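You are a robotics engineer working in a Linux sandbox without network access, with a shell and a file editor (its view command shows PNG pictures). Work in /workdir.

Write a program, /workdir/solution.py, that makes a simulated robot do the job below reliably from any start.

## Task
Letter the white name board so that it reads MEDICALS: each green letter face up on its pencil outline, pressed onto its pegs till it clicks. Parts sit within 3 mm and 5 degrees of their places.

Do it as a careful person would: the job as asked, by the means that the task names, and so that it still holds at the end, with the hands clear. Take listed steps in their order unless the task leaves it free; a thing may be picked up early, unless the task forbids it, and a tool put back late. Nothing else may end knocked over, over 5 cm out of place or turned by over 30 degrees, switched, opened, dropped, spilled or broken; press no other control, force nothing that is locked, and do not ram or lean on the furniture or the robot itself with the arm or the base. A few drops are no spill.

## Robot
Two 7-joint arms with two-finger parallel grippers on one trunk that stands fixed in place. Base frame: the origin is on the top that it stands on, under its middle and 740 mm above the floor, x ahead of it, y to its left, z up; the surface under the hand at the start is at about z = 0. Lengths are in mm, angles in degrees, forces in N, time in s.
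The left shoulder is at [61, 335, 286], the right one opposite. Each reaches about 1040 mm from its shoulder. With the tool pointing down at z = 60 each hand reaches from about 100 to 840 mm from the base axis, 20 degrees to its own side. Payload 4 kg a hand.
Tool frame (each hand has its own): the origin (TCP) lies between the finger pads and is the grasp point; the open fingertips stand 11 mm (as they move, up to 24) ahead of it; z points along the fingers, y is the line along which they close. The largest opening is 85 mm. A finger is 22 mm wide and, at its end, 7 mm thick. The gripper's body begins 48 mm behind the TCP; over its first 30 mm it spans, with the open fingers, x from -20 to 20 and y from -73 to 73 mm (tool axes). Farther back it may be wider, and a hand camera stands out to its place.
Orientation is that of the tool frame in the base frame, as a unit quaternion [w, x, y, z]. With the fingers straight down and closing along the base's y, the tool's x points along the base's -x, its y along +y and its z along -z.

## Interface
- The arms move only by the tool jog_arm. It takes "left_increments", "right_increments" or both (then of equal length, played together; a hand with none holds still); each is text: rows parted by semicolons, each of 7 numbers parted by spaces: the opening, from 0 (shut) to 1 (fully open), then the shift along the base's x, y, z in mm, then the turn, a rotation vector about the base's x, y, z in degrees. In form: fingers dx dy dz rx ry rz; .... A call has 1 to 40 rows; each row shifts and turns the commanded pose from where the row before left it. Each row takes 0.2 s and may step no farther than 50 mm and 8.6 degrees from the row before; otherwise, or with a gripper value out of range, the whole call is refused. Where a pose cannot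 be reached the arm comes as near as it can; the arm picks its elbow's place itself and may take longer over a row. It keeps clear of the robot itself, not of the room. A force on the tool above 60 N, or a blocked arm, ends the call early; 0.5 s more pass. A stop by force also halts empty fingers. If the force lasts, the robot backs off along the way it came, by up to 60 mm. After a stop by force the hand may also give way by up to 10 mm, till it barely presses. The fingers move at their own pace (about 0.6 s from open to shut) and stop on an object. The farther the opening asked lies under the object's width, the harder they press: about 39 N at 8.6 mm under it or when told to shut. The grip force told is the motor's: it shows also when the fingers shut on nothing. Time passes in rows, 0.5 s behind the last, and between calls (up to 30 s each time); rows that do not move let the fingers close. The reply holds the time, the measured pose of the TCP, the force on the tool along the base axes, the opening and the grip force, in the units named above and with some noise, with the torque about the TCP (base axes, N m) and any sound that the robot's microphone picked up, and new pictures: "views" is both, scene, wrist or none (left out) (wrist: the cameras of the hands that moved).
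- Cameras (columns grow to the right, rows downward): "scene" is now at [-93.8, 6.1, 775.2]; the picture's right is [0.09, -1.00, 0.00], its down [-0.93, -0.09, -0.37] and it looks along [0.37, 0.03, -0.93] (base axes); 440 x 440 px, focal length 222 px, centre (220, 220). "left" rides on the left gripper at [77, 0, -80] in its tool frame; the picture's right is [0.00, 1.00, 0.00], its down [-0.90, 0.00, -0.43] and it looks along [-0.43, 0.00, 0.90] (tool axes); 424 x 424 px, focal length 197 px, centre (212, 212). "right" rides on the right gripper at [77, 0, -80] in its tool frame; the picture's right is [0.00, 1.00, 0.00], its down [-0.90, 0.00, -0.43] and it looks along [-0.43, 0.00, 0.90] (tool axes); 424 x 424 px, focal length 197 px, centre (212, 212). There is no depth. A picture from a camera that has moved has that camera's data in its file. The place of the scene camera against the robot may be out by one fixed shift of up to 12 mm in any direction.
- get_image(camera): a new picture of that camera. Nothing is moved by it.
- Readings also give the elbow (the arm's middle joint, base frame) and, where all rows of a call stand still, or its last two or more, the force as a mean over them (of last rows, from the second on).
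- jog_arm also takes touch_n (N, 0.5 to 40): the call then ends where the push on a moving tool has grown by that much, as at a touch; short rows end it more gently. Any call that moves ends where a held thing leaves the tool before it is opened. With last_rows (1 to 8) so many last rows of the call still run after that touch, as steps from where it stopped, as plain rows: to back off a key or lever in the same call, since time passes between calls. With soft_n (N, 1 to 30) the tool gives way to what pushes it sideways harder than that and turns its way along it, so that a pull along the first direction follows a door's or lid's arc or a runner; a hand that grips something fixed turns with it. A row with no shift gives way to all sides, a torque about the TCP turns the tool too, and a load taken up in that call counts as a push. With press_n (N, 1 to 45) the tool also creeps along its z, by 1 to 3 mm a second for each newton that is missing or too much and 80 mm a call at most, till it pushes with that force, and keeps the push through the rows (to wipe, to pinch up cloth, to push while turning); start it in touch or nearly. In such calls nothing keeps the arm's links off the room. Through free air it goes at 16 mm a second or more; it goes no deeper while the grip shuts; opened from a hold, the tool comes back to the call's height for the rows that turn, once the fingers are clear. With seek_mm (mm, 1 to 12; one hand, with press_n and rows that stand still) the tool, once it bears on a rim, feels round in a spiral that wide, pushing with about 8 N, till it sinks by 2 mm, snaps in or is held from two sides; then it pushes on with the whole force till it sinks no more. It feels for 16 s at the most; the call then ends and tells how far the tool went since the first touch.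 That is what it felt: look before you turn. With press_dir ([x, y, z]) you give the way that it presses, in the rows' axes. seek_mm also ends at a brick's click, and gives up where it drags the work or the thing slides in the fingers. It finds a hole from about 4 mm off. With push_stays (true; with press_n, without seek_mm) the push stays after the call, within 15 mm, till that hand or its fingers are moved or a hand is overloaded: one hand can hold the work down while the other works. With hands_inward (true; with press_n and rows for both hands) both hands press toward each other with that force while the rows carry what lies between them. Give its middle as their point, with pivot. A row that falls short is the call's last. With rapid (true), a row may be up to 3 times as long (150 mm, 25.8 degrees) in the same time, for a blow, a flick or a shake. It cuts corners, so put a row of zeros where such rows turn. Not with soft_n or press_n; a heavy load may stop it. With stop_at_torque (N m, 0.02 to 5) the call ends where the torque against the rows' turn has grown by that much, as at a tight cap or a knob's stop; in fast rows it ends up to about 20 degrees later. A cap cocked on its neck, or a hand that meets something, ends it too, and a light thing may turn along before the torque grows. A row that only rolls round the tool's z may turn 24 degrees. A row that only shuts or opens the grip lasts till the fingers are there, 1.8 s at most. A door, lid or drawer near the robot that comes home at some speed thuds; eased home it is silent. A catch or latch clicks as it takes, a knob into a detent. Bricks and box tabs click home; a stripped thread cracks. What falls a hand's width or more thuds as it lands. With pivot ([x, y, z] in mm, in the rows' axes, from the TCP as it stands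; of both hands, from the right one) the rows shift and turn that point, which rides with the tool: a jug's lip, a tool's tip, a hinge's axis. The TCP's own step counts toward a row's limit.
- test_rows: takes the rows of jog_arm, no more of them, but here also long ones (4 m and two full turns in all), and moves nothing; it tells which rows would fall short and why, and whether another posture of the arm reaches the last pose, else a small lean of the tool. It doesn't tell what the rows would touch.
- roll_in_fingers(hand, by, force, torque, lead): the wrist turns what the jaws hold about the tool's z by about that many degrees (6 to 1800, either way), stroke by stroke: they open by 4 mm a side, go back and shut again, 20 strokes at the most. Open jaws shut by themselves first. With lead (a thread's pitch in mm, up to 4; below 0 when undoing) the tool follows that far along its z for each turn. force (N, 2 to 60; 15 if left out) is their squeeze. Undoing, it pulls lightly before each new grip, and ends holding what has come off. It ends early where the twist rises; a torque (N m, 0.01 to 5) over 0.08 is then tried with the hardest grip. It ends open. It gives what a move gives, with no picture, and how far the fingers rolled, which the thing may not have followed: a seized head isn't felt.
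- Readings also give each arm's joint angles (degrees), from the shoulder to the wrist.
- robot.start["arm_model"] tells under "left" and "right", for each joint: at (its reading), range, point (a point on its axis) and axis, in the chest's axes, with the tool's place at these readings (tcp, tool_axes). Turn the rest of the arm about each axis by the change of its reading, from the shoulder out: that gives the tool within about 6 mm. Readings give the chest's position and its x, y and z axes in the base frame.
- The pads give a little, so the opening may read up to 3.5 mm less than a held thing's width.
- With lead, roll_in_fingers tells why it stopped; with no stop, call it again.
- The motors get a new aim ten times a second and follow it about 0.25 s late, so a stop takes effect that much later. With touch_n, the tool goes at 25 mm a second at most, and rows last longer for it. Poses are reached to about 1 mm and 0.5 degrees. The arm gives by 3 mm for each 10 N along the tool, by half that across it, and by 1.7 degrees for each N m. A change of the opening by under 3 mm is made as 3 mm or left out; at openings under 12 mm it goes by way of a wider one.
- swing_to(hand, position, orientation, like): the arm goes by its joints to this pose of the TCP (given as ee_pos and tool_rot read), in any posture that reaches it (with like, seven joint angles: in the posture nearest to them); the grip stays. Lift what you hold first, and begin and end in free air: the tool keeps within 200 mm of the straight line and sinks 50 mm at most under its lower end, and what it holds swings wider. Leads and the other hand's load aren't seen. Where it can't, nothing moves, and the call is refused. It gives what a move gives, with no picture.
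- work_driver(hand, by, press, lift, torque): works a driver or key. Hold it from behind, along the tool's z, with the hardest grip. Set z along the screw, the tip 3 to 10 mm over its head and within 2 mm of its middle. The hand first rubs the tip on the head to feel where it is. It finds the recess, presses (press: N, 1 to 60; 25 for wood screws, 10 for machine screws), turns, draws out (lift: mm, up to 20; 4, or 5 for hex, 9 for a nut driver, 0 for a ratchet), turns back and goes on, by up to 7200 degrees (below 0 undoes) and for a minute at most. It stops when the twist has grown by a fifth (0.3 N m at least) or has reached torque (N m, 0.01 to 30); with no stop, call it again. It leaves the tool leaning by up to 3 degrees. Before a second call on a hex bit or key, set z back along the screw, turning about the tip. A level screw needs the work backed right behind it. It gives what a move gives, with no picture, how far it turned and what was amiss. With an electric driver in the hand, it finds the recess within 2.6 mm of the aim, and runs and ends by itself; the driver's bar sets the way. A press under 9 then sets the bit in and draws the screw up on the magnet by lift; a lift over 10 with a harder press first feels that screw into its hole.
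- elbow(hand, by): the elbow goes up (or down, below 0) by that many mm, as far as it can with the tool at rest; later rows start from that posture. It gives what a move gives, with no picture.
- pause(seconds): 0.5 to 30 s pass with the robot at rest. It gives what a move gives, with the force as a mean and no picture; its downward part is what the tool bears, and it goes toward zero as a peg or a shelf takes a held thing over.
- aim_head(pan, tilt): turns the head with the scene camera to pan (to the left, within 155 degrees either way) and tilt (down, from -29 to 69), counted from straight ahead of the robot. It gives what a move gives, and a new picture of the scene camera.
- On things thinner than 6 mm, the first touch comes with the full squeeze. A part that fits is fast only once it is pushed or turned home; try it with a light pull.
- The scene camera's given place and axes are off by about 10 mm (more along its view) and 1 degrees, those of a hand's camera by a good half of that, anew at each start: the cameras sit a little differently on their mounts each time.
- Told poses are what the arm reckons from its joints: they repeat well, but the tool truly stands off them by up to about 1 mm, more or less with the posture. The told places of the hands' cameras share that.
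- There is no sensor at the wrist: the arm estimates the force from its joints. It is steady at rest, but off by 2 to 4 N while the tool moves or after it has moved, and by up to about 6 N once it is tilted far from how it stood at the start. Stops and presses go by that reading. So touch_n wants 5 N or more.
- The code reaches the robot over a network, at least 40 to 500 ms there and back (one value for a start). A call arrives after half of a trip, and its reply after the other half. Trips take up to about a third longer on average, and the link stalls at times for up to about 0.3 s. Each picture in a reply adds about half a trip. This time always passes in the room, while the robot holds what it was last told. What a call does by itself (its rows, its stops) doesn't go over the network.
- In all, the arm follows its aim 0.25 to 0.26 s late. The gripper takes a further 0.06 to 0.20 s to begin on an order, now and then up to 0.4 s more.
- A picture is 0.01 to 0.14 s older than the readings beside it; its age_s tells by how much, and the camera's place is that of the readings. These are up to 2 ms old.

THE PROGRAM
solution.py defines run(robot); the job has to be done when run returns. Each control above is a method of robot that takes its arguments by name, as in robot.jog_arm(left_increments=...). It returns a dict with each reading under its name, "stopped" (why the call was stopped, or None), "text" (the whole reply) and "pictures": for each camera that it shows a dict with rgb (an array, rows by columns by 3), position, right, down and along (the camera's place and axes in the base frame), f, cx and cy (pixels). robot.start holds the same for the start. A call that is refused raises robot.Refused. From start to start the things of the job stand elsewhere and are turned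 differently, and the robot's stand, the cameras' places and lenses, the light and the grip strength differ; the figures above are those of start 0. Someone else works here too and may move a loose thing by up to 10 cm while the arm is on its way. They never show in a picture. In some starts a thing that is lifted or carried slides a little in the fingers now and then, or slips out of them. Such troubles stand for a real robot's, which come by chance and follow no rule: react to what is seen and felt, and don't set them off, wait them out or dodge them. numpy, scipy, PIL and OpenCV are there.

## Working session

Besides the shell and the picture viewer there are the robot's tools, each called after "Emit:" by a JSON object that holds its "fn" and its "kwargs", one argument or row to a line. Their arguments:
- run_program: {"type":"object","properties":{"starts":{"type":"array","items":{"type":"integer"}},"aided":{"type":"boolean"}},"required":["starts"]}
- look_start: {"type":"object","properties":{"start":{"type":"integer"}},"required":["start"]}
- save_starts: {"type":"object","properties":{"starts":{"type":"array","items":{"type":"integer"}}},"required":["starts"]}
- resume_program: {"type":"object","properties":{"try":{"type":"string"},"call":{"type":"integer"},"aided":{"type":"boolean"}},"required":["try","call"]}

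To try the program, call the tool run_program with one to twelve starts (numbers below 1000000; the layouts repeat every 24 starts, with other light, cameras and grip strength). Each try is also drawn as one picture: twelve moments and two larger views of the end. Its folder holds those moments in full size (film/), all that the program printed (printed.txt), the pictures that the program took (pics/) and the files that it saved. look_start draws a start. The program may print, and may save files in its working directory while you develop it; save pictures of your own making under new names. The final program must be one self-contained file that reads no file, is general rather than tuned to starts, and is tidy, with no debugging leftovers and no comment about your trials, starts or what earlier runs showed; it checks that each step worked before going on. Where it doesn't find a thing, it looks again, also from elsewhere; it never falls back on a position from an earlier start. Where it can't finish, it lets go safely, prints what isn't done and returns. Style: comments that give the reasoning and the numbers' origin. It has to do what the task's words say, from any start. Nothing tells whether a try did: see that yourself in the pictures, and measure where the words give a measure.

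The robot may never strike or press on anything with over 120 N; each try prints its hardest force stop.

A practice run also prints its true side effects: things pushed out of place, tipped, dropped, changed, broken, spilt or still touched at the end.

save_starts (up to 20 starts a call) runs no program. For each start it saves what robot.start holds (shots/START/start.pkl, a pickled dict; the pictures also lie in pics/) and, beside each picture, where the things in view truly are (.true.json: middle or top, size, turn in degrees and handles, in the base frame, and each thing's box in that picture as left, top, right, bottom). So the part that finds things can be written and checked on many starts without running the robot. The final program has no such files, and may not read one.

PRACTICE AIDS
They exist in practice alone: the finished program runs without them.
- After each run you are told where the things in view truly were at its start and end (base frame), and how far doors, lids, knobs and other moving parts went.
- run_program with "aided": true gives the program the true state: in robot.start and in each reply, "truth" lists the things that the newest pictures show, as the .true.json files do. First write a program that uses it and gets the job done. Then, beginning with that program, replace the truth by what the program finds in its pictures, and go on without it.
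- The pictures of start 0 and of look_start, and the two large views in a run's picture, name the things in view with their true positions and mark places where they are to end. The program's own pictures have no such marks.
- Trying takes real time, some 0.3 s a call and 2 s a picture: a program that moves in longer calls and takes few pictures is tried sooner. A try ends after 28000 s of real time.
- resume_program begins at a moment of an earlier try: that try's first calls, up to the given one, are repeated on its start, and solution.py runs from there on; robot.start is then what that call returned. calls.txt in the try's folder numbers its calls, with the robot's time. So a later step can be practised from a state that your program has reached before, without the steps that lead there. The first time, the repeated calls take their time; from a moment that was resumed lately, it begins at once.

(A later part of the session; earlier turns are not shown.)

View /workdir/dev/v.png

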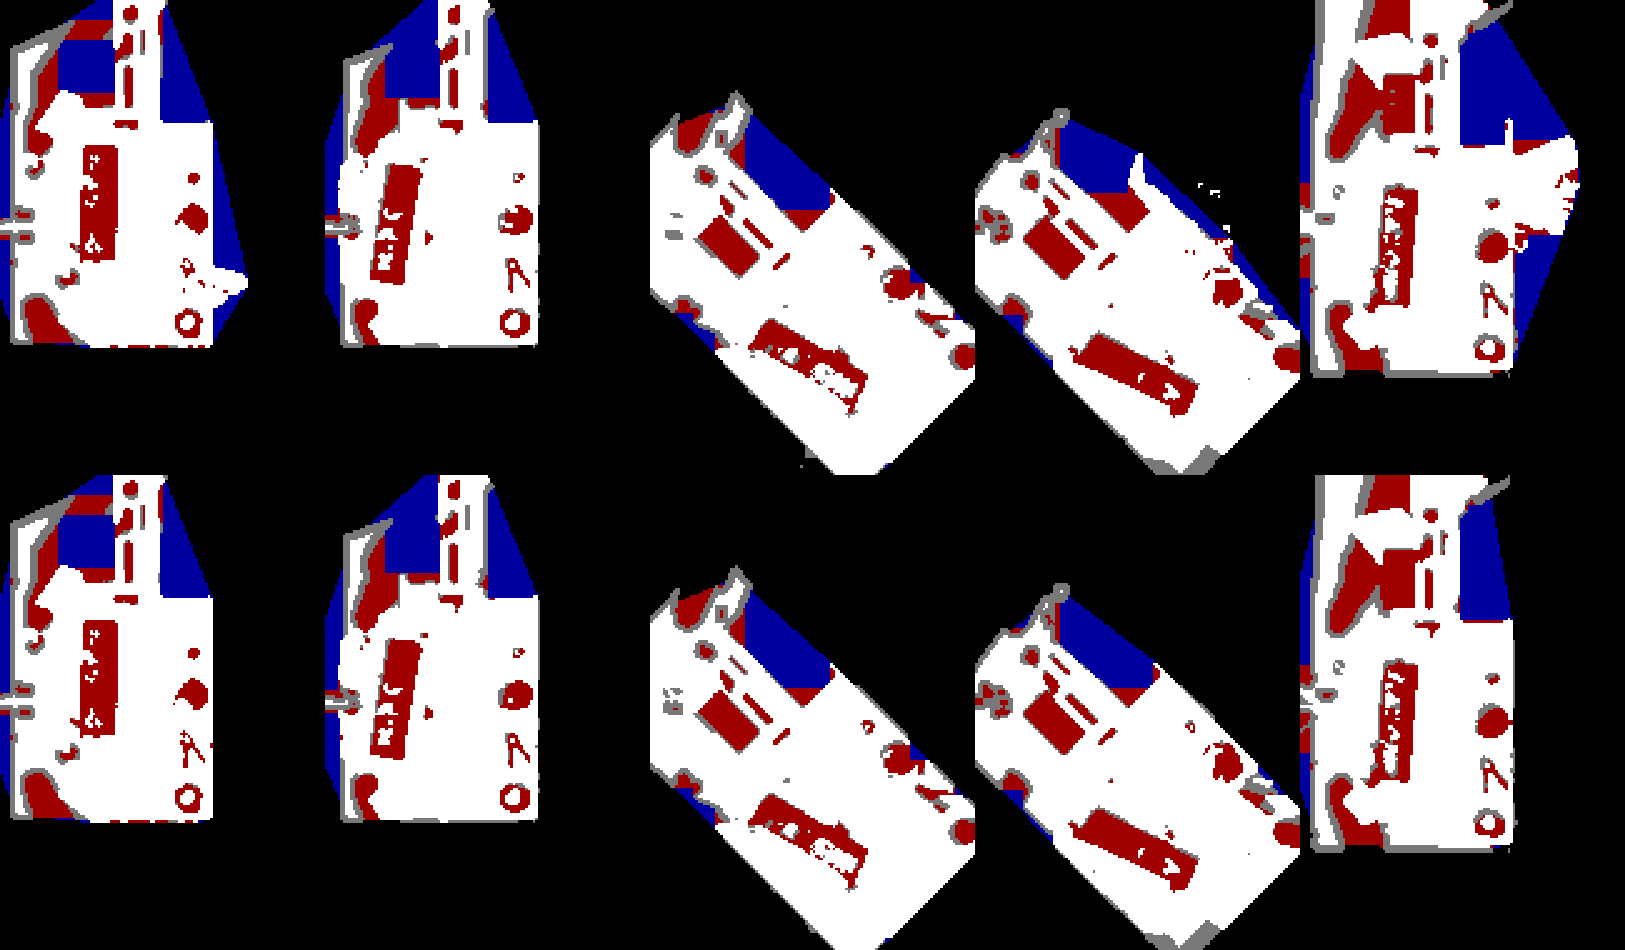

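```bash
cd /workdir; ls; ls dev; cat dev/x7.py; cat dev/build.sh; cat dev/final.sh; wc -l solution.py
```

```text
dev
pics
runs
shots
solution.py
start0
all.py
avg.npy
avg.py
ba.py
ba2.py
bars.pkl
bars2.pkl
base.py
boards.pkl
boards13.pkl
boards2.pkl
build.sh
col.py
dbg.py
debug.py
drops.py
e1.py
e2.py
e3.py
ed.py
final.sh
first.pkl
first103.pkl
hands.pkl
hands2.pkl
holes.pkl
kin.py
lint.py
list.py
load.py
m0.png
m1.png
m2.png
m3.png
mkbars.py
mkboard.py
mkboard2.py
mkhand.py
mkhand2.py
mont.py
pb.sh
pics.py
pics2.py
poly.pkl
poly.py
pr.sh
rect.py
replay.py
runs
shots
showlog.py
src
src_020
src_028
src_032
t.py
t1.py
t10.py
t11.py
t12.py
t13.py
t14.py
t15.py
t16.py
t17.py
t18.py
t19.py
t2.py
t20.py
t21.py
t22.py
t23.py
t24.py
t25.py
t26.py
t27.py
t28.py
t29.py
t3.py
t30.py
t31.py
t32.py
t33.py
t34.py
t35.py
t36.py
t37.py
t38.py
t39.py
t4.py
t40.py
t41.py
t42.py
t43.py
t44.py
t45.py
t46.py
t47.py
t48.py
t5.py
t50.py
t51.py
t52.py
t53.py
t54.py
t55.py
t56.py
t57.py
t6.py
t7.py
t8.py
t9.py
v.png
v2.png
views.pkl
x1.py
x2.py
x3.py
x4.py
x5.py
x6.py
x7.py
_survey = Job.survey
def survey(self):
    if self.surveys == 0:
        first = pickle.load(open('/workdir/dev/first.pkl', 'rb'))
        for camera in first['pictures']: self.room.note(View(first, camera), None)
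        self.seated = set('MEICALS'); self.pressed = set('MEICALS')
    _survey(self)
    if self.surveys == 1:
        p = np.array([333.0, 397, 10])
        self.released['D'] = p
        self.greenery = [g for g in self.greenery if norm(g - p) > 50]
Job.survey = survey
run = recorded(run)
#!/bin/bash
cd /workdir; cat dev/src/*.py dev/debug.py dev/${1:-x5}.py > solution.py; python3 -m pyflakes solution.py 2>/dev/null | head; python3 -c "import solution"
#!/bin/bash
cd /workdir
cat dev/src/*.py | grep -v -E '^\s*(if [^:]*: )?log\(' > solution.py
python3 dev/lint.py solution.py; python3 -c "import solution"
awk 'length>100{print FILENAME": "FNR": "length}' solution.py | head -80
grep -n " log(" solution.py
1926 solution.py
```

```bash
cd /workdir; cat dev/src/f_job.py
```

```text
# ---------------------------------------------------------------- the job

class Job:
    def __init__(self, robot):
        self.robot, self.link = robot, Link(robot)
        self.room = Room()
        self.arms = [Arm(self.link, hand, self.room) for hand in ("left", "right")]
        self.working = None      # the arm in use; the other one is parked
        self.holding = None      # the plan by which it holds a letter
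        self.setbacks = 0        # troubles since it took that letter
        self.board = None
        self.lost = True         # the board has to be searched for
        self.writing = []
        self.loose = {}          # poses of the letters that have been read and are still to place
        self.seated = set()      # letters seen on their pegs
        self.pressed = set()     # letters that have been pressed home
        self.inspected = False   # all places have been looked at since the board was last touched
        self.leads = []          # places that may be worth a look
        self.greenery = []       # green things that were there from the first and aren't letters
        self.released = {}       # where each letter has last left the fingers
        self.trusted = set()     # letters to be gripped where they were seen, even if unread then
        self.bumps = {name: [] for name in WORD}   # where fingers were stopped beside each letter
        self.attempts = dict.fromkeys(WORD, 0)
        self.surveys = 0

    @property
    def missing(self):
        return [name for name in WORD if name not in self.seated]

    @property
    def unread(self):
        return [name for name in self.missing if name not in self.loose]

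    @property
    def undone(self):
        return [name for name in WORD if name not in self.seated & self.pressed]

    @property
    def done(self):
        return self.inspected and not self.undone and not self.link.popped

    @property
    def seated_poses(self):
        return {name: self.board @ place_of(name) for name in self.seated}

    @property
    def known_poses(self):
        return {**self.seated_poses, **self.loose}

    # ------------------------------------------------------------ looking

    def survey(self):
        """Take the arms out of the way; find the board and all green patches from above."""
        if self.surveys == 0:
            for camera in self.robot.start["pictures"]:
                self.room.note(View(self.robot.start, camera), None)
        self.surveys += 1
        for arm in self.arms:
            arm.park()
        pan, tilt = self.robot.start["head pan, tilt"]
        # Later surveys turn the head as well, in case something lies outside the first picture.
        from_head = [View(self.link.call("aim_head", pan=pan + aside, tilt=tilt), "scene")
                     for aside in ((0,) if self.surveys == 1 else (-30, 30, 0))][::-1]
        # The parked hands see what their arms hide from the head.
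        for arm in self.arms:
            arm.overview = arm.look()
        for view in from_head:
            guess = guess_board(view, (450, 100), 650) if self.lost else None
            if guess is not None:
                self.board, self.lost = guess, False
        if self.lost:
            raise Trouble("the board isn't in sight")
        points = grid(np.arange(0, 1200, 4.0), np.arange(-900, 1100, 4.0), 10)
        self.leads = []
        for view in from_head + [arm.overview for arm in self.arms]:
            self.room.note(view, self.board)
            for patch in patches(green_mask(view, points, self.board), points):
                point = patch.mean(0)
                if off_board(self.board, point) > 0 and away_from(point, self.leads, 40):
                    self.leads.append(point)
        self.leads = [lead for lead in self.leads if self.room.gap("edge", lead) > 0]
        if self.surveys == 1:
            self.greenery = list(self.leads)
        else:
            # From afar, a letter that has fallen on the board can't be told from the seated ones.
            self.leads += list(carry(self.board, [(x, 0, 0) for x in (-150, 0, 150)]))
        log("leads", np.round(self.leads)[:, :2].tolist())

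    def aim(self, arms, point, distance, aside=0):
        """Have one of these arms look at a point from a distance; returns the picture.

        The camera is turned by about aside from where it is with the wrist in mid range.
        """
        options = []
        # Straight down, glare whitens the letters: hence no tilts near the camera's own 25.
        for arm, turned, tilt, farther in itertools.product(
                arms, range(-150, 151, 30), (0, -15, 12, 50, 65), (0, 90)):
            pose = pointing(bearing(point - arm.shoulder) + turned, tilt)
            pose[:3, 3] = point - pose[:3, :3] @ (EYE + (distance + farther) * SIGHT)
            cost = (arm.strain(pose) + abs(turned - aside) / 60 + abs(tilt) / 50 + farther / 30
                    + self.change_cost(arm))
            if np.isfinite(cost) and arm.crowding(pose) < 1:
                options.append((cost, arm, pose))
        if not options:
            raise Trouble("no hand camera gets there")
        _, arm, pose = cheapest(options)
        if len(arms) > 1:
            self.engage(arm)
        arm.travel(pose)
        if arm.width < FULL_OPENING - 5:
            arm.fingers(FULL_OPENING)
        return arm.look()

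    def change_cost(self, arm):
        return 0 if arm is self.working else 0.6 if arm.calibrated else 1.0

    def engage(self, arm):
        """Make this arm the working one, with its camera calibrated."""
        for other in self.arms:
            if other is not arm:
                other.park()
        self.working = arm
        if arm.calibrated:
            return
        views, poses = [], []
        # Headings well apart show the camera's offset, places well apart its turn.
        for x, distance, aside in ((0, 320, 0), (-110, 220, 70), (110, 220, -70)):
            views.append(self.aim([arm], carry(self.board, (x, 0, 0)), distance, aside))
            poses.append(self.see_board(views[-1]))
            if poses[-1] is None:
                arm.shun(arm.pose, 2)
                self.lose_board()
        writing = self.writing or [learn_writing(views, poses)]
        mount, board, worst = calibrate(views, poses, self.board_marks())
        log("calibrated", arm.hand, step_between(np.eye(4), mount), step_between(np.eye(4), board), worst)
        if worst > 0.8:
            raise Trouble("the views of the board disagree")
        arm.mount = arm.overview.mount = mount
        self.board, self.writing = board, writing
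        self.room.note(arm.overview, board)
        for view in views:
            self.note(view)

    def lose_board(self):
        """Have the board found anew, first from the head and then from each hand."""
        self.lost = True
        for arm in self.arms:
            arm.mount = None
        raise Trouble("the hand camera doesn't find the board")

    def board_marks(self):
        return [BAND] + self.writing + [PENCIL[name] for name in self.missing]

    def see_board(self, view):
        """The board's pose in this picture, or None. It lies loose, so it is followed all along."""
        pose = fit_board(view, self.board, self.board_marks())
        if pose is None:
            guess = guess_board(view, self.board[:2, 3], 130)
            pose = None if guess is None else fit_board(view, guess, self.board_marks())
        log("board" if pose is not None and norm(step_between(self.board, pose)[:3]) < 5 else "BOARD", None if pose is None else step_between(self.board, pose))
        if pose is not None:
            self.board = level(pose, BOARD_TOP)
        return pose

    def note(self, view):
        """Take in what a hand camera's picture shows; returns the loose letters read in it."""
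        self.room.note(view, self.board)
        letters = read_letters(view, self.board, self.seated_poses, self.loose)
        log("read", {name: (pose[:3, 3].round(1).tolist(), round(lean(pose))) for name, pose in letters.items()})
        for name, pose in letters.items():
            # What was read at this place, or as this letter elsewhere, was wrong or has moved.
            for other, former in list(self.loose.items()):
                if other not in letters and face_apart(pose, former) < 20:
                    del self.loose[other]
            if name in self.loose:
                self.leads.append(self.loose[name][:3, 3])
            for points in (self.leads, self.greenery):
                points[:] = [point for point in points if norm(point[:2] - pose[:2, 3]) > 40]
            # A letter that has clicked isn't pulled at for a few mm, which a picture may be off by.
            if name in self.pressed and face_apart(pose, self.board @ place_of(name)) < 6:
                self.seated.add(name)
                self.loose.pop(name, None)
            else:
                self.pressed.discard(name)
                self.loose[name] = pose
        return letters

    def check_seats(self, view, names):
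        """Note which of these letters the picture shows on their pegs."""
        board = self.see_board(view)
        for name in names:
            self.seated.discard(name)
            if board is not None and lies_at(view, name, board @ place_of(name)):
                self.seated.add(name)
                self.loose.pop(name, None)

    def verify(self, view, names):
        """Check on letters that ought to be seated; one that isn't seen there is searched for."""
        self.check_seats(view, names)
        self.leads += [carry(self.board @ place_of(name), (0, 0, 0))
                       for name in names if name not in self.seated]

    def look_at(self, arms, point, aside):
        view = self.aim(arms, point, 250, aside)
        if off_board(self.board, point) < 50:
            self.check_seats(view, self.missing)
        self.note(view)
        return view

    def look_around(self, arms, point, aside=0):
        """Look at a place, and more closely at a green patch that may be a fallen letter."""
        view = self.look_at(arms, point, aside)
        spots = [spot for spot in green_spots(view.without(self.known_poses), self.board)
                 if norm(spot - point) < 120 and away_from(spot, self.greenery, 45)]
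        # A letter that falls from the height of travel may bounce and roll for 150 mm. If it isn't
        # found there, each survey widens the search.
        fallen = [(norm(spot - self.released[name]), name, spot)
                  for name in self.unread if name in self.released for spot in spots]
        distance, name, spot = cheapest(fallen, default=(np.inf, None, None))
        if distance < 150 * self.surveys:
            self.size_up(name, spot)

    def size_up(self, name, spot):
        """Look at a fallen letter from three sides. If it stays unread, it is on edge or leans."""
        unread, views = self.unread, []
        for aside in (-110, 0, 110):
            views.append(self.look_at([self.working], spot, aside))
            if self.unread != unread:
                return
        # When looking again and again hasn't helped, anything of a letter's size is worth moving.
        frame = find_slab(views, spot, self.board, self.known_poses, 32 if self.surveys < 3 else 58)
        if frame is not None:
            # To which side it faces shows once it has been laid flat.
            self.loose[name] = frame @ LYING
            self.trusted.add(name)

    def search(self):
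        """Look at the likeliest place for a letter that hasn't been read yet."""
        if not self.leads:
            return self.survey()
        self.leads.sort(key=lambda lead: off_board(self.board, lead))
        # Each survey's looks come from another side than those of the one before.
        self.look_around(self.arms, self.leads.pop(0), (-120, 0, 60, -60, 120)[self.surveys % 5])

    # ------------------------------------------------------------ planning

    def obstacles(self, name):
        """Points on the edges of the board, of all other known letters and of things felt."""
        poses = {other: pose for other, pose in self.loose.items() if other != name}
        poses.update(self.seated_poses)
        return np.concatenate([carry(self.board, RIM), *self.bumps[name]]
                              + [carry(pose, FACES[other].points[::2] - (0, 0, below))
                                 for other, pose in poses.items() for below in (0, THICK)])

    def free_round(self, spots, taken):
        """The radius of bare table round each spot, by the map and by points known to be taken."""
        return np.minimum(self.room.gap("low", spots),
                          norm(spots[:, None, :2] - taken[::3, :2], axis=-1).min(1))

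    def pick_cost(self, arm, grip, tool, obstacles):
        """The cost of closing the fingers at this tool pose."""
        tips = fingertips(grip)
        x, y, z = carry(inv(tool), obstacles).T
        # An open finger, 22 mm wide and up to 12 mm thick, with 3 mm to spare all round.
        beside = np.abs(np.abs(y) - tips[1][1]) < 9
        blocked = (beside & (np.abs(x) < 14) & (z < tip_ahead(grip.width) + 1)).any()
        # Where a letter has come to lie on bare table, the map shows what else is close to it.
        gaps = self.room.gap("low", carry(tool, [*tips, np.mean(tips, 0)]))
        cramped = min(ramp(gaps.min(), 18, 12), 7) if gaps[2] > 0 else 0
        return arm.strain(tool) + BLOCKED * blocked + cramped

    def seating_plans(self, name, clearance):
        """The ways to hold a letter on its place, with their costs there."""
        grips = [grip for grip in GRIPS[name] if np.isfinite(grip.pressing)
                 and (grip.heading % 180 == 0 or "E" not in self.seated)]
        seats = seats_of(name)
        for arm, grip, tilt, seat in itertools.product(self.arms, grips, PRESS_TILTS, seats):
            hold = hold_for(grip, tilt, clearance)
            cost = grip.pressing + abs(tilt) / 10 + arm.strain(self.board @ seat @ hold)
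            if np.isfinite(cost):
                yield Plan(cost + self.change_cost(arm), arm, name, grip, hold, seat, UPRIGHT)

    def direct_plans(self, name, pose):
        """The ways to take a letter from a pose straight to its place."""
        obstacles = self.obstacles(name)
        for plan in self.seating_plans(name, self.clearance(pose)):
            picking = self.pick_cost(plan.arm, plan.grip, pose @ plan.hold, obstacles)
            yield plan._replace(cost=plan.cost + picking)

    def clearance(self, pose):
        """How far the fingertips stay above a letter's back: on the board they clear the pegs."""
        return 3.0 if pose[2, 3] < 8 else np.clip(BOARD_TOP + PEG_HIGH + 1.5 - pose[2, 3], 3, 8.5)

    def perched(self, name):
        """Whether a fallen letter lies where the map has no table, as in a dish.

        Its height is unsure then, and a push on it would move what it lies in.
        """
< truncated lines 301-390 >
...in "IS" and pose[:3, 1] @ planned[:3, 1] < 0 and rolls_needed(pose) != 1:
            pose = pose @ turn("z", 180)
        self.loose[name] = pose
        moved = step_between(planned, pose)
        log("hover", name, moved)
        tool, perched = pose @ plan.hold, self.perched(name)
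        # At an unsure height, a letter seems to shift with the side from which it is seen.
        if (norm(moved[:3]) > (25 if perched else 12) or norm(moved[3:]) > 12
                or self.pick_cost(arm, plan.grip, tool, self.obstacles(name)) > plan.cost + 3):
            return False
        if norm(moved[:3]) > 3 or norm(moved[3:]) > 3:
            arm.reach(shift(z=60) @ tool)
        del self.loose[name]
        self.leads.append(pose[:3, 3])
        # If a finger lands on something, that rules out all grips with fingers at these spots.
        self.bumps[name].append(carry(tool, fingertips(plan.grip)))
        if perched:
            arm.feel_down(tool)
        else:
            arm.reach(tool, pace=5, touch_n=8)
        self.bumps[name].clear()
        arm.fingers(0)
        self.holding, self.setbacks = plan, 0
        log("grip", name, arm.width, plan.grip.width)
        # To go on its pegs it has to sit as planned; to be moved about, any firm hold will do.
        allowed = plan.grip.width / 2 if plan.seat is None else 3
        if abs(arm.width - plan.grip.width + 0.5) > allowed:
            arm.fingers(arm.width + SLACK if arm.width > 10 else plan.grip.width + SLACK)
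            self.holding = None
            raise Trouble(f"the fingers didn't close on the {name}")
        arm.rise()
        self.room.vacate(pose[:3, 3])
        self.check_grip()
        self.leads.pop()
        return True

    def drag(self, name):
        """Slide a letter under the shut fingertips to where a grip fits. Tells whether it tried."""
        pose, obstacles, (points, normals, *_) = self.loose[name], self.obstacles(name), FACES[name]
        # The fingertips go on the middle of a stroke, where that is farthest from other things.
        strokes = carry(pose, points - 5.5 * normals - (0, 0, THICK / 2))
        point = strokes[self.free_round(strokes, obstacles).argmax()]
        ways = np.array([carry(turn("z", angle), (70, 0, 0)) for angle in range(0, 360, 20)])
        free = sum(self.free_round(point + part * ways, obstacles) for part in (0.5, 1))
        way = ways[free.argmax()]
        # Together they are 14 mm thick; 4 mm ahead of that middle they stay off the board.
        start = shift(*(point + way * 4 / 70)[:2], tip_ahead(0) + 6)
        options = []
        for arm, side in itertools.product(self.arms, (-90, 90)):
            tool = start @ pointing(bearing(way) + side, 0)
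            cost = max(arm.strain(tool), arm.strain(shift(*way) @ tool)) + self.change_cost(arm)
            options.append((cost, arm, tool))
        cost, arm, tool = cheapest(options)
        if cost > 10 or off_board(self.board, tool[:3, 3]) < 10:
            return False
        log("DRAG", name, point, way)
        self.engage(arm)
        arm.travel(shift(z=72) @ tool)
        arm.fingers(0)
        self.loose.pop(name, None)
        self.bumps[name].clear()
        self.leads.append(point + way)
        if not arm.go(shift(z=16) @ tool, pace=5, touch_n=8):
            arm.go(tool, pace=1, touch_n=5)
        # The push takes a second or so to build up.
        arm.jog([np.zeros(6)] * 8 + [(*way / 20, 0, 0, 0)] * 20, press_n=6)
        self.released[name] = point + way
        self.look_around([arm], point + way)
        return True

    def check_grip(self):
        plan = self.holding
        if plan.arm.width < 0.5 * plan.grip.width:
            raise Trouble(f"the {plan.name} slipped out of the fingers")

    def measure_hold(self, view):
        """Find the held letter in a picture, as it may have slid. Tells whether it was found."""
        plan = self.holding
        hold = find_hold(view, plan.name, plan.arm.pose, plan.hold, self.seated_poses)
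        if hold is not None:
            self.holding = plan._replace(hold=hold)
        return hold is not None

    def let_go(self, slack):
        arm = self.holding.arm
        arm.fingers(arm.width + slack)
        self.note_release()
        arm.rise()

    def note_release(self):
        """The fingers are empty now, and their letter should be somewhere below them."""
        plan, self.holding = self.holding, None
        self.released[plan.name] = at_height(plan.arm.pose[:2, 3], 10)

    def set_down(self):
        """Put the held letter on a free spot of the table."""
        arm, name, resting = self.holding.arm, self.holding.name, self.holding.resting
        shunned, landings = [], [0.0]
        for _ in range(4):
            spot = self.best_spot(self.holding, shunned)
            log("spot", spot[:3, 3], bearing(spot[:, 1]) - 90)
            arm.travel(shift(z=72) @ spot @ self.holding.hold)
            self.check_grip()
            tool = spot @ self.holding.hold
            if lean(spot) < 1 and self.measure_hold(arm.look()):
                # A letter that has turned too far to be laid flat is left to tip over by itself.
                if np.isfinite(arm.strain(spot @ self.holding.hold)):
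                    tool = spot @ self.holding.hold
                else:
                    self.holding = self.holding._replace(hold=inv(spot) @ tool)
            arm.go(shift(z=50) @ tool)
            if not arm.go(shift(z=8) @ tool, pace=5, touch_n=8):
                arm.go(shift(z=-3) @ tool, pace=1, touch_n=5)
            self.check_grip()
            log("down", step_between(tool, arm.pose))
            early = max(arm.pose[2, 3] - tool[2, 3], 0)
            # An early touch is a thing in the way, unless it repeats: then the letter hangs lower.
            if any(abs(early - former) < 7 for former in landings):
                self.let_go(SLACK)
                if early < 7 and any(resting is rest for rest in RESTS):
                    self.loose[name] = spot
                    # On its edge, only the I can be read again.
                    if resting is LYING and name != "I":
                        self.trusted.add(name)
                    return None
                self.leads.append(self.released[name])
                return self.look_around([arm], self.released[name])
            shunned += [spot[:3, 3]] * 3
            landings.append(early)
        raise Trouble(f"no spot took the {name}")

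    def line_up(self):
        """Bring the held letter just over its pegs; returns the tool's pose with the letter home.

        Letter and board are measured in the same picture, so the arm's own errors drop out.
        """
        arm, name, board = self.holding.arm, self.holding.name, None
        for _ in range(6):
            self.check_grip()
            view = arm.look()
            # Low down, shade and letters may hide the markings; then the last sight has to do.
            board = next((pose for pose in (self.see_board(view), board) if pose is not None), None)
            if board is None and arm.pose[2, 3] < 200:
                arm.rise(250)
                continue
            if board is None:
                self.lose_board()
            if not self.measure_hold(view):
                raise Trouble(f"the {name} can't be made out in the fingers")
            home = board @ self.holding.seat @ self.holding.hold
            ready = shift(z=PEG_HIGH + 3) @ home
            miss = step_between(arm.pose, ready)
            log("miss", name, miss)
            if norm(miss[3:]) > 4 and not np.isfinite(arm.strain(home)):
                raise Trouble(f"the {name} can't be brought to its place in this grip")
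            if norm(miss[:2]) > 15 or norm(miss[3:]) > 15:
                arm.travel(shift(z=54) @ home)
            if norm(miss[:2]) > 4 or norm(miss[3:]) > 4:
                arm.reach(shift(z=PEG_HIGH + THICK + 5) @ home)
            arm.reach(ready, pace=5, touch_n=8)
            if norm(miss[:3]) < 2.5 and norm(miss[3:]) < 2:
                return home
        raise Trouble(f"the {name} doesn't come to rest over its pegs")

    def seat(self):
        """Lower the held letter onto its pegs, press it home and let go."""
        arm, name, seat = self.holding.arm, self.holding.name, self.holding.seat
        arm.travel(shift(z=54) @ self.board @ seat @ self.holding.hold)
        self.link.clicked = self.inspected = False
        for _ in range(3):
            home = self.line_up()
            arm.go(shift(z=-2) @ home, pace=1, touch_n=6)
            log("touch", name, step_between(home, arm.pose), arm.push)
            # On its pegs it sinks to 1 mm above home by itself; on their tips it stays 7 mm up.
            if arm.pose[2, 3] > home[2, 3] + 3:
                arm.jog(np.zeros((2, 6)), press_n=10, press_dir=[0, 0, -1], seek_mm=4)
                log("seek", name, step_between(home, arm.pose), arm.push, arm.reply["text"].split("\n")[0])
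            self.check_grip()
            if arm.pose[2, 3] < home[2, 3] + 3:
                break
            arm.go(shift(z=6) @ arm.pose)
        else:
            raise Trouble(f"the {name} doesn't go onto its pegs")
        arm.press()
        if self.link.clicked:
            self.pressed.add(name)
        # 3 mm to each side keep a finger clear of the next letter.
        self.let_go(6)
        self.verify(arm.look(), name)

    def press_on_face(self, name):
        """Press a letter home with the fingertips, since a weak grip slips before the click."""
        options = []
        for arm, grip, tilt in itertools.product(self.arms, GRIPS[name], PRESS_TILTS):
            # At this opening the fingertips land on the middles of its outer strokes.
            hold = hold_for(grip._replace(width=PRESS_OPENING), tilt, THICK)
            tool = self.board @ place_of(name) @ hold
            cost = arm.strain(tool) + grip.pressing + abs(tilt) / 5 + self.change_cost(arm)
            options.append((cost, arm, tool))
        cost, arm, tool = cheapest(options)
        if not np.isfinite(cost):
            raise Trouble(f"no hand gets to the {name}")
        hold = inv(self.board) @ tool
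        self.engage(arm)
        arm.travel(shift(z=45) @ tool)
        arm.fingers(PRESS_OPENING)
        tool = self.see_board(arm.look())
        if tool is None:
            self.lose_board()
        tool = tool @ hold
        self.link.clicked = self.inspected = False
        arm.reach(shift(z=8) @ tool, pace=5, touch_n=8)
        arm.go(shift(z=-3) @ tool, pace=1, touch_n=6)
        log("face touch", name, step_between(tool, arm.pose), arm.push)
        hardest = arm.press()
        arm.rise()
        arm.fingers(FULL_OPENING)
        # A letter that takes more than any push fit needs, and is silent, was home already.
        if self.link.clicked or hardest > 35:
            self.pressed.add(name)
        self.verify(arm.look(), name)

    def recover(self):
        """After a trouble with a letter in the hand: set it down, or look where it has fallen."""
        plan = self.holding
        arm = plan.arm
        arm.fingers(0)
        if arm.width > 0.5 * plan.grip.width:
            self.setbacks += 1
            if self.setbacks < 3:
                return self.set_down()
            # No spot will do, so the letter is laid on whatever is below it.
            arm.go(shift(z=-arm.pose[2, 3]) @ arm.pose, pace=5, touch_n=6)
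            self.let_go(SLACK)
        else:
            self.note_release()
        self.leads.append(self.released[plan.name])
        self.look_around([arm], self.released[plan.name])

    def inspect(self):
        """Look once more at all letters, half of the word at a time."""
        for half in (WORD[:4], WORD[4:]):
            middle = carry(self.board, (np.mean([PLACE_X[name] for name in half]), PLACE_Y, THICK))
            self.verify(self.aim(self.arms, middle, 230), half)
        self.inspected = True

    def step(self):
        """Do the next thing that needs doing."""
        if self.holding:
            return self.recover()
        if self.lost:
            return self.survey()
        if self.link.popped:
            # Some letter has come unclicked; that is 1 mm, which no picture shows.
            self.link.popped = False
            self.pressed.clear()
        unpressed = sorted(self.seated - self.pressed)
        if unpressed:
            return self.press_on_face(unpressed[0])
        if not self.missing:
            return self.inspect()
        # A letter takes one to three attempts, and a few more for each slip; 25 mean it's hopeless.
        plans = [self.best_plan(name) for name in self.loose if self.attempts[name] < 25]
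        plans = [plan for plan in plans if np.isfinite(plan.cost)]
        # The E waits for the M, which is best gripped where the E will be.
        # A letter that has fallen on the board is in the way of the others, and goes first.
        options = [(plan.cost + 10 * (plan.name == "E" and "M" in self.missing)
                    - 8 * (off_board(self.board, self.loose[plan.name][:3, 3]) < 0), plan)
                   for plan in plans]
        cost, plan = cheapest(options, default=(0, None))
        if plan is None or (self.unread and self.leads and cost > 4):
            return self.search()
        if not plan.arm.calibrated:
            return self.engage(plan.arm)
        log("PLAN", plan.name, plan.arm.hand, round(plan.cost, 2), plan.grip, plan.seat is not None, "tilt", round(90 - lean(plan.hold @ turn("y", 90))))
        self.attempts[plan.name] += 1
        if plan.cost > BLOCKED and not self.perched(plan.name) and self.drag(plan.name):
            return None
        self.engage(plan.arm)
        if not self.fetch(plan):
            return None
        if plan.seat is None:
            return self.set_down()
        plan.arm.shun(self.board @ plan.seat @ plan.hold, 0.7)
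        return self.seat()

    def attempt(self, action):
        """Run an action. A trouble in it is told, and left for the next step to deal with."""
        try:
            action()
        except (Trouble, ValueError, self.robot.Refused) as trouble:
            # A ValueError means that a fit or a choice had nothing to go on.
            if isinstance(trouble, ValueError): log("EXC", traceback.format_exc())
            print("Trouble:", trouble)

    def finish(self):
        """Leave nothing in the fingers, and take the hands away."""
        # The third recovery lays the letter down wherever the hand is.
        for _ in range(3):
            if self.holding:
                self.attempt(self.recover)
        for arm in self.arms:
            self.attempt(arm.park)


def run(robot):
    job = Job(robot)
    # Without troubles the job takes about 20 steps and one survey.
    for _ in range(150):
        if job.done or job.surveys > 8:
            break
        job.attempt(job.step)
    job.finish()
    print(f"Not done: {' '.join(job.undone)}" if job.undone else f"The board reads {WORD}.")
```

```bash
cd /workdir; sed -n 294,395p dev/src/f_job.py
```

```text
        return 3.0 if pose[2, 3] < 8 else np.clip(BOARD_TOP + PEG_HIGH + 1.5 - pose[2, 3], 3, 8.5)

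    def perched(self, name):
        """Whether a fallen letter lies where the map has no table, as in a dish.

        Its height is unsure then, and a push on it would move what it lies in.
        """
        middle = middle_of(self.loose[name])
        return (name in self.released and off_board(self.board, middle) > 20
                and np.mean(self.room.gap("low", middle + RING) < 0) > 0.55)

    def relay_plans(self, name, pose):
        """The ways to pick a letter up in order to set it down elsewhere on the table."""
        obstacles, rolls = self.obstacles(name), rolls_needed(pose)
        rest = RESTS[rolls]
        clearance = self.clearance(pose @ inv(rest))
        holds = [(grip, inv(rest) @ hold_for(grip, tilt, clearance), rest,
                  4 + abs(tilt) / 20 + 0.5 * np.isinf(grip.pressing) + 1.5 * (rolls > 0))
                 for grip in grips_at_rest(name, rolls) for tilt in TILTS]
        # Turning it over beats moving it as it lies, but takes room and a bare table.
        if clearance <= 3:
            holds += [(*turning, 0) for turning in turnings(name, rolls)]
        if rolls == 1 and name != "I":
            # On its edge it is tall enough to be gripped above the board, should that be near.
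            holds += [(grip, shift(-BOARD_TOP - 2) @ hold, resting, cost + 2)
                      for grip, hold, resting, cost in holds]
        if self.perched(name):
            # There may be a rim all round, so the fingers come straight down, as narrow as can be.
            holds = [(grip, inv(rest) @ hold_for(grip, 0, 3.0), rest, 4 + grip.width / 30)
                     for grip in grips_at_rest(name, rolls)]
        for arm, (grip, hold, resting, cost) in itertools.product(self.arms, holds):
            cost += self.pick_cost(arm, grip, pose @ hold, obstacles) + self.change_cost(arm)
            yield Plan(cost, arm, name, grip, hold, None, resting)

    def best_plan(self, name):
        pose = self.loose[name]
        # The I's lean doesn't show in its outline; it is known only while it lies on the table.
        direct = not (rolls_needed(pose) or self.perched(name) or (name == "I" and pose[2, 3] >= 4))
        plans = list(self.direct_plans(name, pose)) if direct else []
        if not any(plan.cost < 4 for plan in plans):
            plans += self.relay_plans(name, pose)
        return cheapest(plans)

    def best_spot(self, plan, shunned):
        """A free place on the table for the held letter, from which its next move is easy."""
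        arm, resting = plan.arm, plan.resting
        taken = np.vstack([self.obstacles(plan.name), *self.leads, *shunned])
        spots = grid(np.arange(150, 800, 25.0), np.arange(-600, 800, 25.0), 0).reshape(-1, 3)
        free = self.free_round(spots, taken)
        out = norm((spots - arm.shoulder)[:, :2], axis=1)
        # A letter with the open fingers round it takes up 45 mm to each side.
        costs = (ramp(free, 85, 60) + 9 * (free < 50) + 50 * (off_board(self.board, spots) < 40)
                 + ramp(np.abs(out - 520), 80, 200) + norm(spots - arm.pose[:3, 3], axis=1) / 500)
        onward = [(self.change_cost(other), other, hold) for other in self.arms
                  for _, hold, _ in turnings(plan.name, rolls_needed(resting))]
        if resting is UPRIGHT:
            onward = [(then.cost, then.arm, then.hold)
                      for then in self.seating_plans(plan.name, 3.0)]
        onward = sorted(onward, key=lambda option: option[0])[:4]
        options = []
        for k, heading in itertools.product(np.argsort(costs)[:80:2], range(0, 360, 20)):
            pose = shift(*spots[k]) @ turn("z", heading) @ resting
            cost = costs[k] + arm.strain(pose @ plan.hold)
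            if np.isfinite(cost):
                then = [extra + other.strain(pose @ hold) for extra, other, hold in onward]
                options.append((cost + min(then + [20]), pose))
        if not options:
            raise Trouble("there is no spot to set a letter down")
        return cheapest(options)[1]

    # ------------------------------------------------------------ handling

    def fetch(self, plan):
        """Pick a letter up. Tells whether it did; a letter that has moved needs a new plan."""
        arm, name = plan.arm, plan.name
        planned = self.loose[name]
        arm.travel(shift(z=72) @ planned @ plan.hold)
        arm.fingers(plan.grip.width + SLACK)
        view = arm.look()
        pose = self.note(view).get(name)
        if pose is None and name in self.loose and not rolls_needed(planned):
            pose = fit_lying(view, name, planned)[1]
        if pose is None and name in self.loose and name in self.trusted:
            pose = planned
        self.trusted.discard(name)
        arm.shun(planned @ plan.hold, 0.7)
        if name in self.seated:
            return False
        if pose is None:
            self.loose.pop(name, None)
            self.leads.append(planned[:3, 3])
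            self.look_around([arm], planned[:3, 3])
            # If it is still there, something has only hidden it or run together with it.
            if name in self.loose and norm(middle_of(self.loose[name]) - middle_of(planned)) < 6:
                self.trusted.add(name)
            return False
        if name in "IS" and pose[:3, 1] @ planned[:3, 1] < 0 and rolls_needed(pose) != 1:
            pose = pose @ turn("z", 180)
        self.loose[name] = pose
        moved = step_between(planned, pose)
        log("hover", name, moved)
        tool, perched = pose @ plan.hold, self.perched(name)
```

```bash
cd /workdir; cat dev/src/d_arm.py; ls runs | tail -15; cat dev/pr.sh; cat dev/pb.sh
```

```text
# ---------------------------------------------------------------- the arms

class Trouble(Exception):
    """A step didn't work; the job lets go safely, looks again and plans anew."""


SHOULDER = np.array([60.0, 330.0, 286.0])   # the left one; the right arm is the mirror image
UPPER_ARM, FOREARM, HAND = 420.8, 314.4, 309.5   # from the arm model; HAND is wrist to TCP
EYE, SIGHT = np.array([77.0, 0, -80]), np.array([-0.43, 0, 0.903])   # hand camera, in tool axes
FULL_OPENING = 85.0
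TRAVEL_HEIGHT = 95.0   # of the TCP: the fingertips and a held letter then clear 50 mm high things
DETOUR_HEIGHT = TRAVEL_HEIGHT + 60   # a swing sinks by 50 mm at most
# Balls that fill the hand, in tool axes with their radii: knuckles, camera, body and wrist.
BALLS = np.array([(0, 50, -58, 23), (0, -50, -58, 23), (75, 30, -90, 20), (75, -30, -90, 20),
                  (0, 0, -120, 42), (0, 0, -200, 46), (0, 0, -305, 50)], float)
# The two arms' feet and the mast, as upright columns: x, y, radius, height.
COLUMNS = np.array([(60, 330, 52, 350), (60, -330, 52, 350), (0, 0, 40, 800)], float)


def ramp(value, fine, bad):
    """A cost that is 0 up to fine, 1 at bad, and grows on with the square."""
    return np.clip((value - fine) / (bad - fine), 0, None) ** 2


def tip_ahead(opening):
    """How far the fingertips stand ahead of the TCP: 24 mm when shut, 11 mm when fully open."""
    return 24 - 13 * (opening / FULL_OPENING) ** 2.8


class Link:
    """The calls to the robot, with a note of the sounds that their replies report."""

    def __init__(self, robot):
        self.robot = robot
        self.clicked = self.popped = False

    def call(self, control, **arguments):
        reply = getattr(self.robot, control)(**arguments)
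        heard = str(reply.get("heard"))
        self.clicked |= "snap" in heard or "click" in heard
        self.popped |= "pop" in heard
        return reply


class Arm:
    def __init__(self, link, hand, room):
        self.link, self.hand, self.room = link, hand, room
        self.mirror = np.array([1.0, 1.0 if hand == "left" else -1.0, 1.0])
        self.shoulder = SHOULDER * self.mirror
        self.reply = link.robot.start
        # Each move ends about 0.4 mm off, anew, so steps are reckoned from the commanded pose.
        self.aimed = self.pose
        self.opening = FULL_OPENING
        self.mount = None   # of its camera, till that is calibrated
        self.overview = None   # its picture from the parking place
        self.parked = False
        self.shunned = []   # poses at which something went wrong, each with a cost

    @property
    def pose(self):
        pose = shift(*self.reply[self.hand + "_ee_pos"])
        w, x, y, z = self.reply[self.hand + "_tool_rot"]
        pose[:3, :3] = Rotation.from_quat((x, y, z, w)).as_matrix()
        return pose

    @property
    def calibrated(self):
        return self.mount is not None

    @property
    def width(self):
        return self.reply[self.hand + "_grip_width"]

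    @property
    def push(self):
        """The upward force on the tool."""
        return self.reply[self.hand + "_contact_force"][2]

    def forward(self, q):
        """The tool's pose at these joint angles."""
        flip = np.diag([*self.mirror, 1.0])
        return (flip @ shift(*SHOULDER) @ turn("z", -q[0]) @ turn("y", q[1]) @ shift(z=UPPER_ARM)
                @ turn("z", q[2]) @ turn("y", q[3]) @ shift(z=FOREARM) @ turn("z", q[4])
                @ turn("y", q[5]) @ shift(z=HAND) @ turn("z", q[6] + 180) @ flip)

    def joints(self, pose):
        """The joint angles for a pose with the elbow straight up, or None if out of reach.

        An elbow over the line from shoulder to wrist stays away from the walls and the mast.
        """
        x_axis, _, z_axis, tcp = pose[:3].T * self.mirror
        wrist = tcp - HAND * z_axis - SHOULDER
        span = norm(wrist)
        if not UPPER_ARM - FOREARM < span < UPPER_ARM + FOREARM:
            return None
        excess = UPPER_ARM ** 2 - FOREARM ** 2
        at_shoulder = np.arccos((span ** 2 + excess) / (2 * UPPER_ARM * span))
        at_wrist = np.arccos((span ** 2 - excess) / (2 * FOREARM * span))
        q1 = -bearing(wrist)
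        q2 = np.degrees(np.arccos(wrist[2] / span) - at_shoulder)
        q4 = np.degrees(at_shoulder + at_wrist)
        forearm = (turn("z", -q1) @ turn("y", q2 + q4))[:3, :3]
        q5 = bearing(z_axis @ forearm)
        q6 = np.degrees(np.arccos(np.clip(z_axis @ forearm[:, 2], -1, 1)))
        if abs(q5) > 100:
            q5, q6 = wrap(q5 + 180), -q6
        q7 = bearing(-x_axis @ forearm @ (turn("z", q5) @ turn("y", q6))[:3, :3])
        return np.array([q1, q2, 0.0, q4, q5, q6, q7])

    def crowding(self, pose):
        """The cost of the hand's nearness to the robot's own parts and to things in the room."""
        centres, radii = carry(pose, BALLS[:, :3]), BALLS[:, 3]
        bottoms = centres[:, 2] - radii
        apart = norm(centres[:, None, :2] - COLUMNS[:, :2], axis=-1) - COLUMNS[:, 2]
        own = np.maximum(apart - radii[:, None], bottoms[:, None] - COLUMNS[:, 3]).min()
        if own < 5 or bottoms.min() < 10:
            return np.inf
        gap = self.room.gap
        tall = np.where(bottoms < 300, gap("tall", centres), gap("edge", centres))
        low = np.where(bottoms < 50, gap("low", centres) - radii, np.inf)
        # Nearing a wall costs more than any detour; but the map may err, so it isn't ruled out.
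        return (ramp(own, 40, 10) + min(ramp((tall - radii).min(), 24, 15), 30)
                + min(ramp(low.min(), 10, -15), 3))

    def strain(self, pose):
        """How awkward a pose is for this arm: about 0 if easy, some units if tight, or infinite."""
        q = self.joints(pose)
        # The limits are 175 for the turning joints, 145 for the elbow and 117 for the wrist's bend.
        if q is None or not 14 < q[3] < 143 or (np.abs(q[[0, 5, 6]]) > (150, 112, 162)).any():
            return np.inf
        across = -pose[1, 3] * self.mirror[1]
        # A trace of 2.95 is a turn of 13 degrees between two poses.
        again = sum(cost for other, cost in self.shunned if norm((other - pose)[:2, 3]) < 30
                    and (other * pose)[:3, :3].sum() > 2.95)
        return (ramp(abs(q[6]), 60, 150) + ramp(q[3], 128, 141) + ramp(q[3], 45, 20)
                + ramp(abs(q[4]), 30, 90) + ramp(across, 0, 200) + self.crowding(pose) + again)

    def shun(self, pose, cost):
        """Make poses like this one dearer, so that the next attempt is apt to go another way."""
        self.shunned.append((pose, cost))

    def jog(self, rows, **options):
        """Play rows of shifts and turns. Returns why the move was stopped, if it was."""
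        text = ";".join(" ".join(f"{value:.3f}" for value in (self.opening / FULL_OPENING, *row))
                        for row in rows)
        self.reply = self.link.call("jog_arm", **{self.hand + "_increments": text}, **options)
        self.parked = False
        step = nudge(np.sum(rows, 0))
        self.aimed = self.aimed.copy()
        self.aimed[:3, :3] = step[:3, :3] @ self.aimed[:3, :3]
        self.aimed[:3, 3] += step[:3, 3]
        if self.reply["stopped"] or "press_n" in options:
            self.aimed = self.pose
        return self.reply["stopped"]

    def go(self, target, pace=25.0, **options):
        """Go straight to a pose, at pace mm a row."""
        step = step_between(self.aimed, target)
        count = int(np.clip(np.ceil(max(norm(step[:3]) / pace, norm(step[3:]) / 6)), 1, 39))
        return self.jog([step / count] * count + [np.zeros(6)], **options)

    def reach(self, target, pace=25.0, **options):
        stopped = self.go(target, pace, **options)
        missed = step_between(self.pose, target)
        if stopped or norm(missed[:3]) > 4 or norm(missed[3:]) > 3:
            self.fall_short(target, 3)

    def feel_down(self, target):
        """Go down to a pose, or to 2 mm over a floor that lies higher than it was taken to."""
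        if self.go(target, pace=2, touch_n=6):
            # A dish's floor is some 15 mm up. Over 20 mm, a finger stands on a rim or a letter.
            if self.pose[2, 3] > target[2, 3] + 20:
                self.fall_short(target, 3)
            self.go(shift(z=2) @ self.pose)

    def fall_short(self, target, cost):
        self.aimed = self.pose
        # A move also ends where a held letter slips out, which isn't the place's fault.
        if "left the tool" in str(self.reply["stopped"]):
            raise Trouble(f"the {self.hand} hand lost its letter")
        self.shun(target, cost)
        raise Trouble(f"the {self.hand} hand didn't get where it was sent")

    def rise(self, height=TRAVEL_HEIGHT):
        # A move ends early where a held letter slips out, so one may not do.
        for _ in range(3):
            if self.pose[2, 3] < height - 5:
                self.go(shift(z=height - self.pose[2, 3]) @ self.pose, pace=15)
                self.aimed = self.aimed if abs(self.pose[2, 3] - height) < 5 else self.pose

    def fingers(self, opening):
        self.opening = float(np.clip(opening, 0, FULL_OPENING))
        self.jog(np.zeros((4, 6)))

    def press(self):
        """Push down till the click, then take the push off. Returns the force that it came to.

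        A step adds about 5 N. Push fits take 30 N at most, and the last millimetre of the way; if
        the tool sinks farther, the letter slides in the fingers.
        """
        floor, hardest = self.pose[2, 3] - 2.5, 0
        for _ in range(12):
            if self.link.clicked or hardest > 36 or self.pose[2, 3] < floor:
                break
            self.jog([(0, 0, -1, 0, 0, 0)] * 2 + [np.zeros(6)] * 2)
            log("   press", round(self.pose[2, 3] - floor - 2.5, 1), self.reply[self.hand + "_contact_force"], self.link.clicked)
            hardest = max(hardest, self.push)
        self.go(self.pose, pace=5)
        return hardest

    def swing_cost(self, start, end):
        """The worst of a swing, in which all joints turn evenly from start to end."""
        poses = [self.forward(start + part * (end - start)) for part in np.linspace(0, 1, 9)]
        path = np.array([pose[:3, 3] for pose in poses])
        # The robot takes another way if the tool would sink by 50 mm or bow out by 200 mm.
        floor = max(min(path[0, 2], path[-1, 2]) - 30, TRAVEL_HEIGHT - 10)
        bow = norm(path - np.linspace(path[0], path[-1], 9), axis=1).max()
        return (max(map(self.crowding, poses[1:-1])) + ramp(floor - path[1:-1, 2].min(), 0, 10)
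                + ramp(bow, 150, 190))

    def swing(self, joints, target):
        """Go by the joints to a pose in free air. Tells whether the robot took the order."""
        try:
            self.reply = self.link.call(
                "swing_to", hand=self.hand, position=target[:3, 3].tolist(), like=joints.tolist(),
                orientation=np.roll(Rotation.from_matrix(target[:3, :3]).as_quat(), 1).tolist())
        except self.link.robot.Refused:
            return False
        self.parked, self.aimed = False, target
        return True

    def travel(self, target, lifted=False):
        """Swing to a pose, by way of roomier postures if the direct path is tight or refused."""
        goal = self.joints(target)
        if goal is None:
            self.shun(target, 8)
            raise Trouble(f"the {self.hand} arm doesn't reach there")
        self.rise(DETOUR_HEIGHT if lifted else TRAVEL_HEIGHT)
        for left in (3, 2, 1, 0):
            here = np.array(self.reply[self.hand + "_joint angles"])
            direct = self.swing_cost(here, goal)
            fine = max(self.crowding(self.pose), self.crowding(target)) + 0.3 + 2 * (not left)
            detour, stop = (0, None) if direct < fine else self.halfway(here, goal)
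            if stop is not None: log("via", self.hand, round(direct, 2), round(detour, 2), round(fine, 2), stop - (here + goal) / 2)
            if min(direct, detour) > fine + 0.7 and not lifted:
                # Every way is tight or sags, so the swing is made higher up.
                self.travel(shift(z=max(DETOUR_HEIGHT - target[2, 3], 0)) @ target, lifted=True)
                return self.reach(target)
            if direct < max(fine, detour + 0.2) and self.swing(goal, target):
                if self.reply["stopped"]:
                    break
                return
            if stop is None:
                stop = self.halfway(here, goal)[1]
            if not left or not self.swing(stop, self.forward(stop)) or self.reply["stopped"]:
                break
        self.fall_short(target, 8)

    def halfway(self, start, end):
        """The roomiest posture about halfway between two others, and the cost of going by it."""
        options = []
        for around, back, bend in itertools.product((0, -20, 20), (0, -6, -12, -24), (0, -20, 20)):
            # The wrist's bend makes up for shoulder and elbow, so that the hand keeps its lean.
            change = np.array((around, back, 0, bend, 0, -back - bend, 0))
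            q = (start + end) / 2 + change
            if 10 < q[3] < 143 and abs(q[5]) < 112:
                cost = max(self.swing_cost(start, q), self.swing_cost(q, end),
                           self.crowding(self.forward(q)))
                options.append((cost + norm(change) / 150, q))
        return cheapest(options)

    def park(self):
        """High up and straight ahead of the shoulder, or as near to that as is over the table.

        The tilt lets the camera see out to the table's far edge.
        """
        if not self.parked:
            poses = [shift(*self.shoulder[:2]) @ turn("z", around) @ shift(360, 0, 470)
                     @ pointing(0, 12) for around in sorted(range(-60, 61, 5), key=abs)]
            self.travel(max(poses, key=lambda pose: min(self.room.gap("edge", pose[:3, 3]), 130)))
            self.parked = True

    def look(self):
        return View(self.link.call("get_image", camera=self.hand), self.hand, self.mount)
034_start103
034_start240
035_start240
036_start300
036_start301
036_start302
036_start303
036_start304
036_start305
036_start306
036_start307
036_start308
036_start309
036_start310
036_start311
#!/bin/bash
F=runs/$1/log.txt; [ -f $F ] || F=runs/$1/printed.txt
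grep -v "^   #[0-9]* [a-z_]* {'hardest press[^,]*, trunk[^,]*}$" $F | grep -v "   press\|\] board\|read {}" | sed "s/; the commanded pose.*//" | cut -c1-${2:-190}
#!/bin/bash
dev/pr.sh $1 ${2:-170} | grep -v "holes\|\] miss\|\] hand\|\] lies\|\] section\|\] touch\|\] hover\|\] grip\|POSTURE\|\] via\|DROPPED" | sed 's/np.float64//g; s/\(\.[0-9][0-9]\)[0-9]*/\1/g'
```

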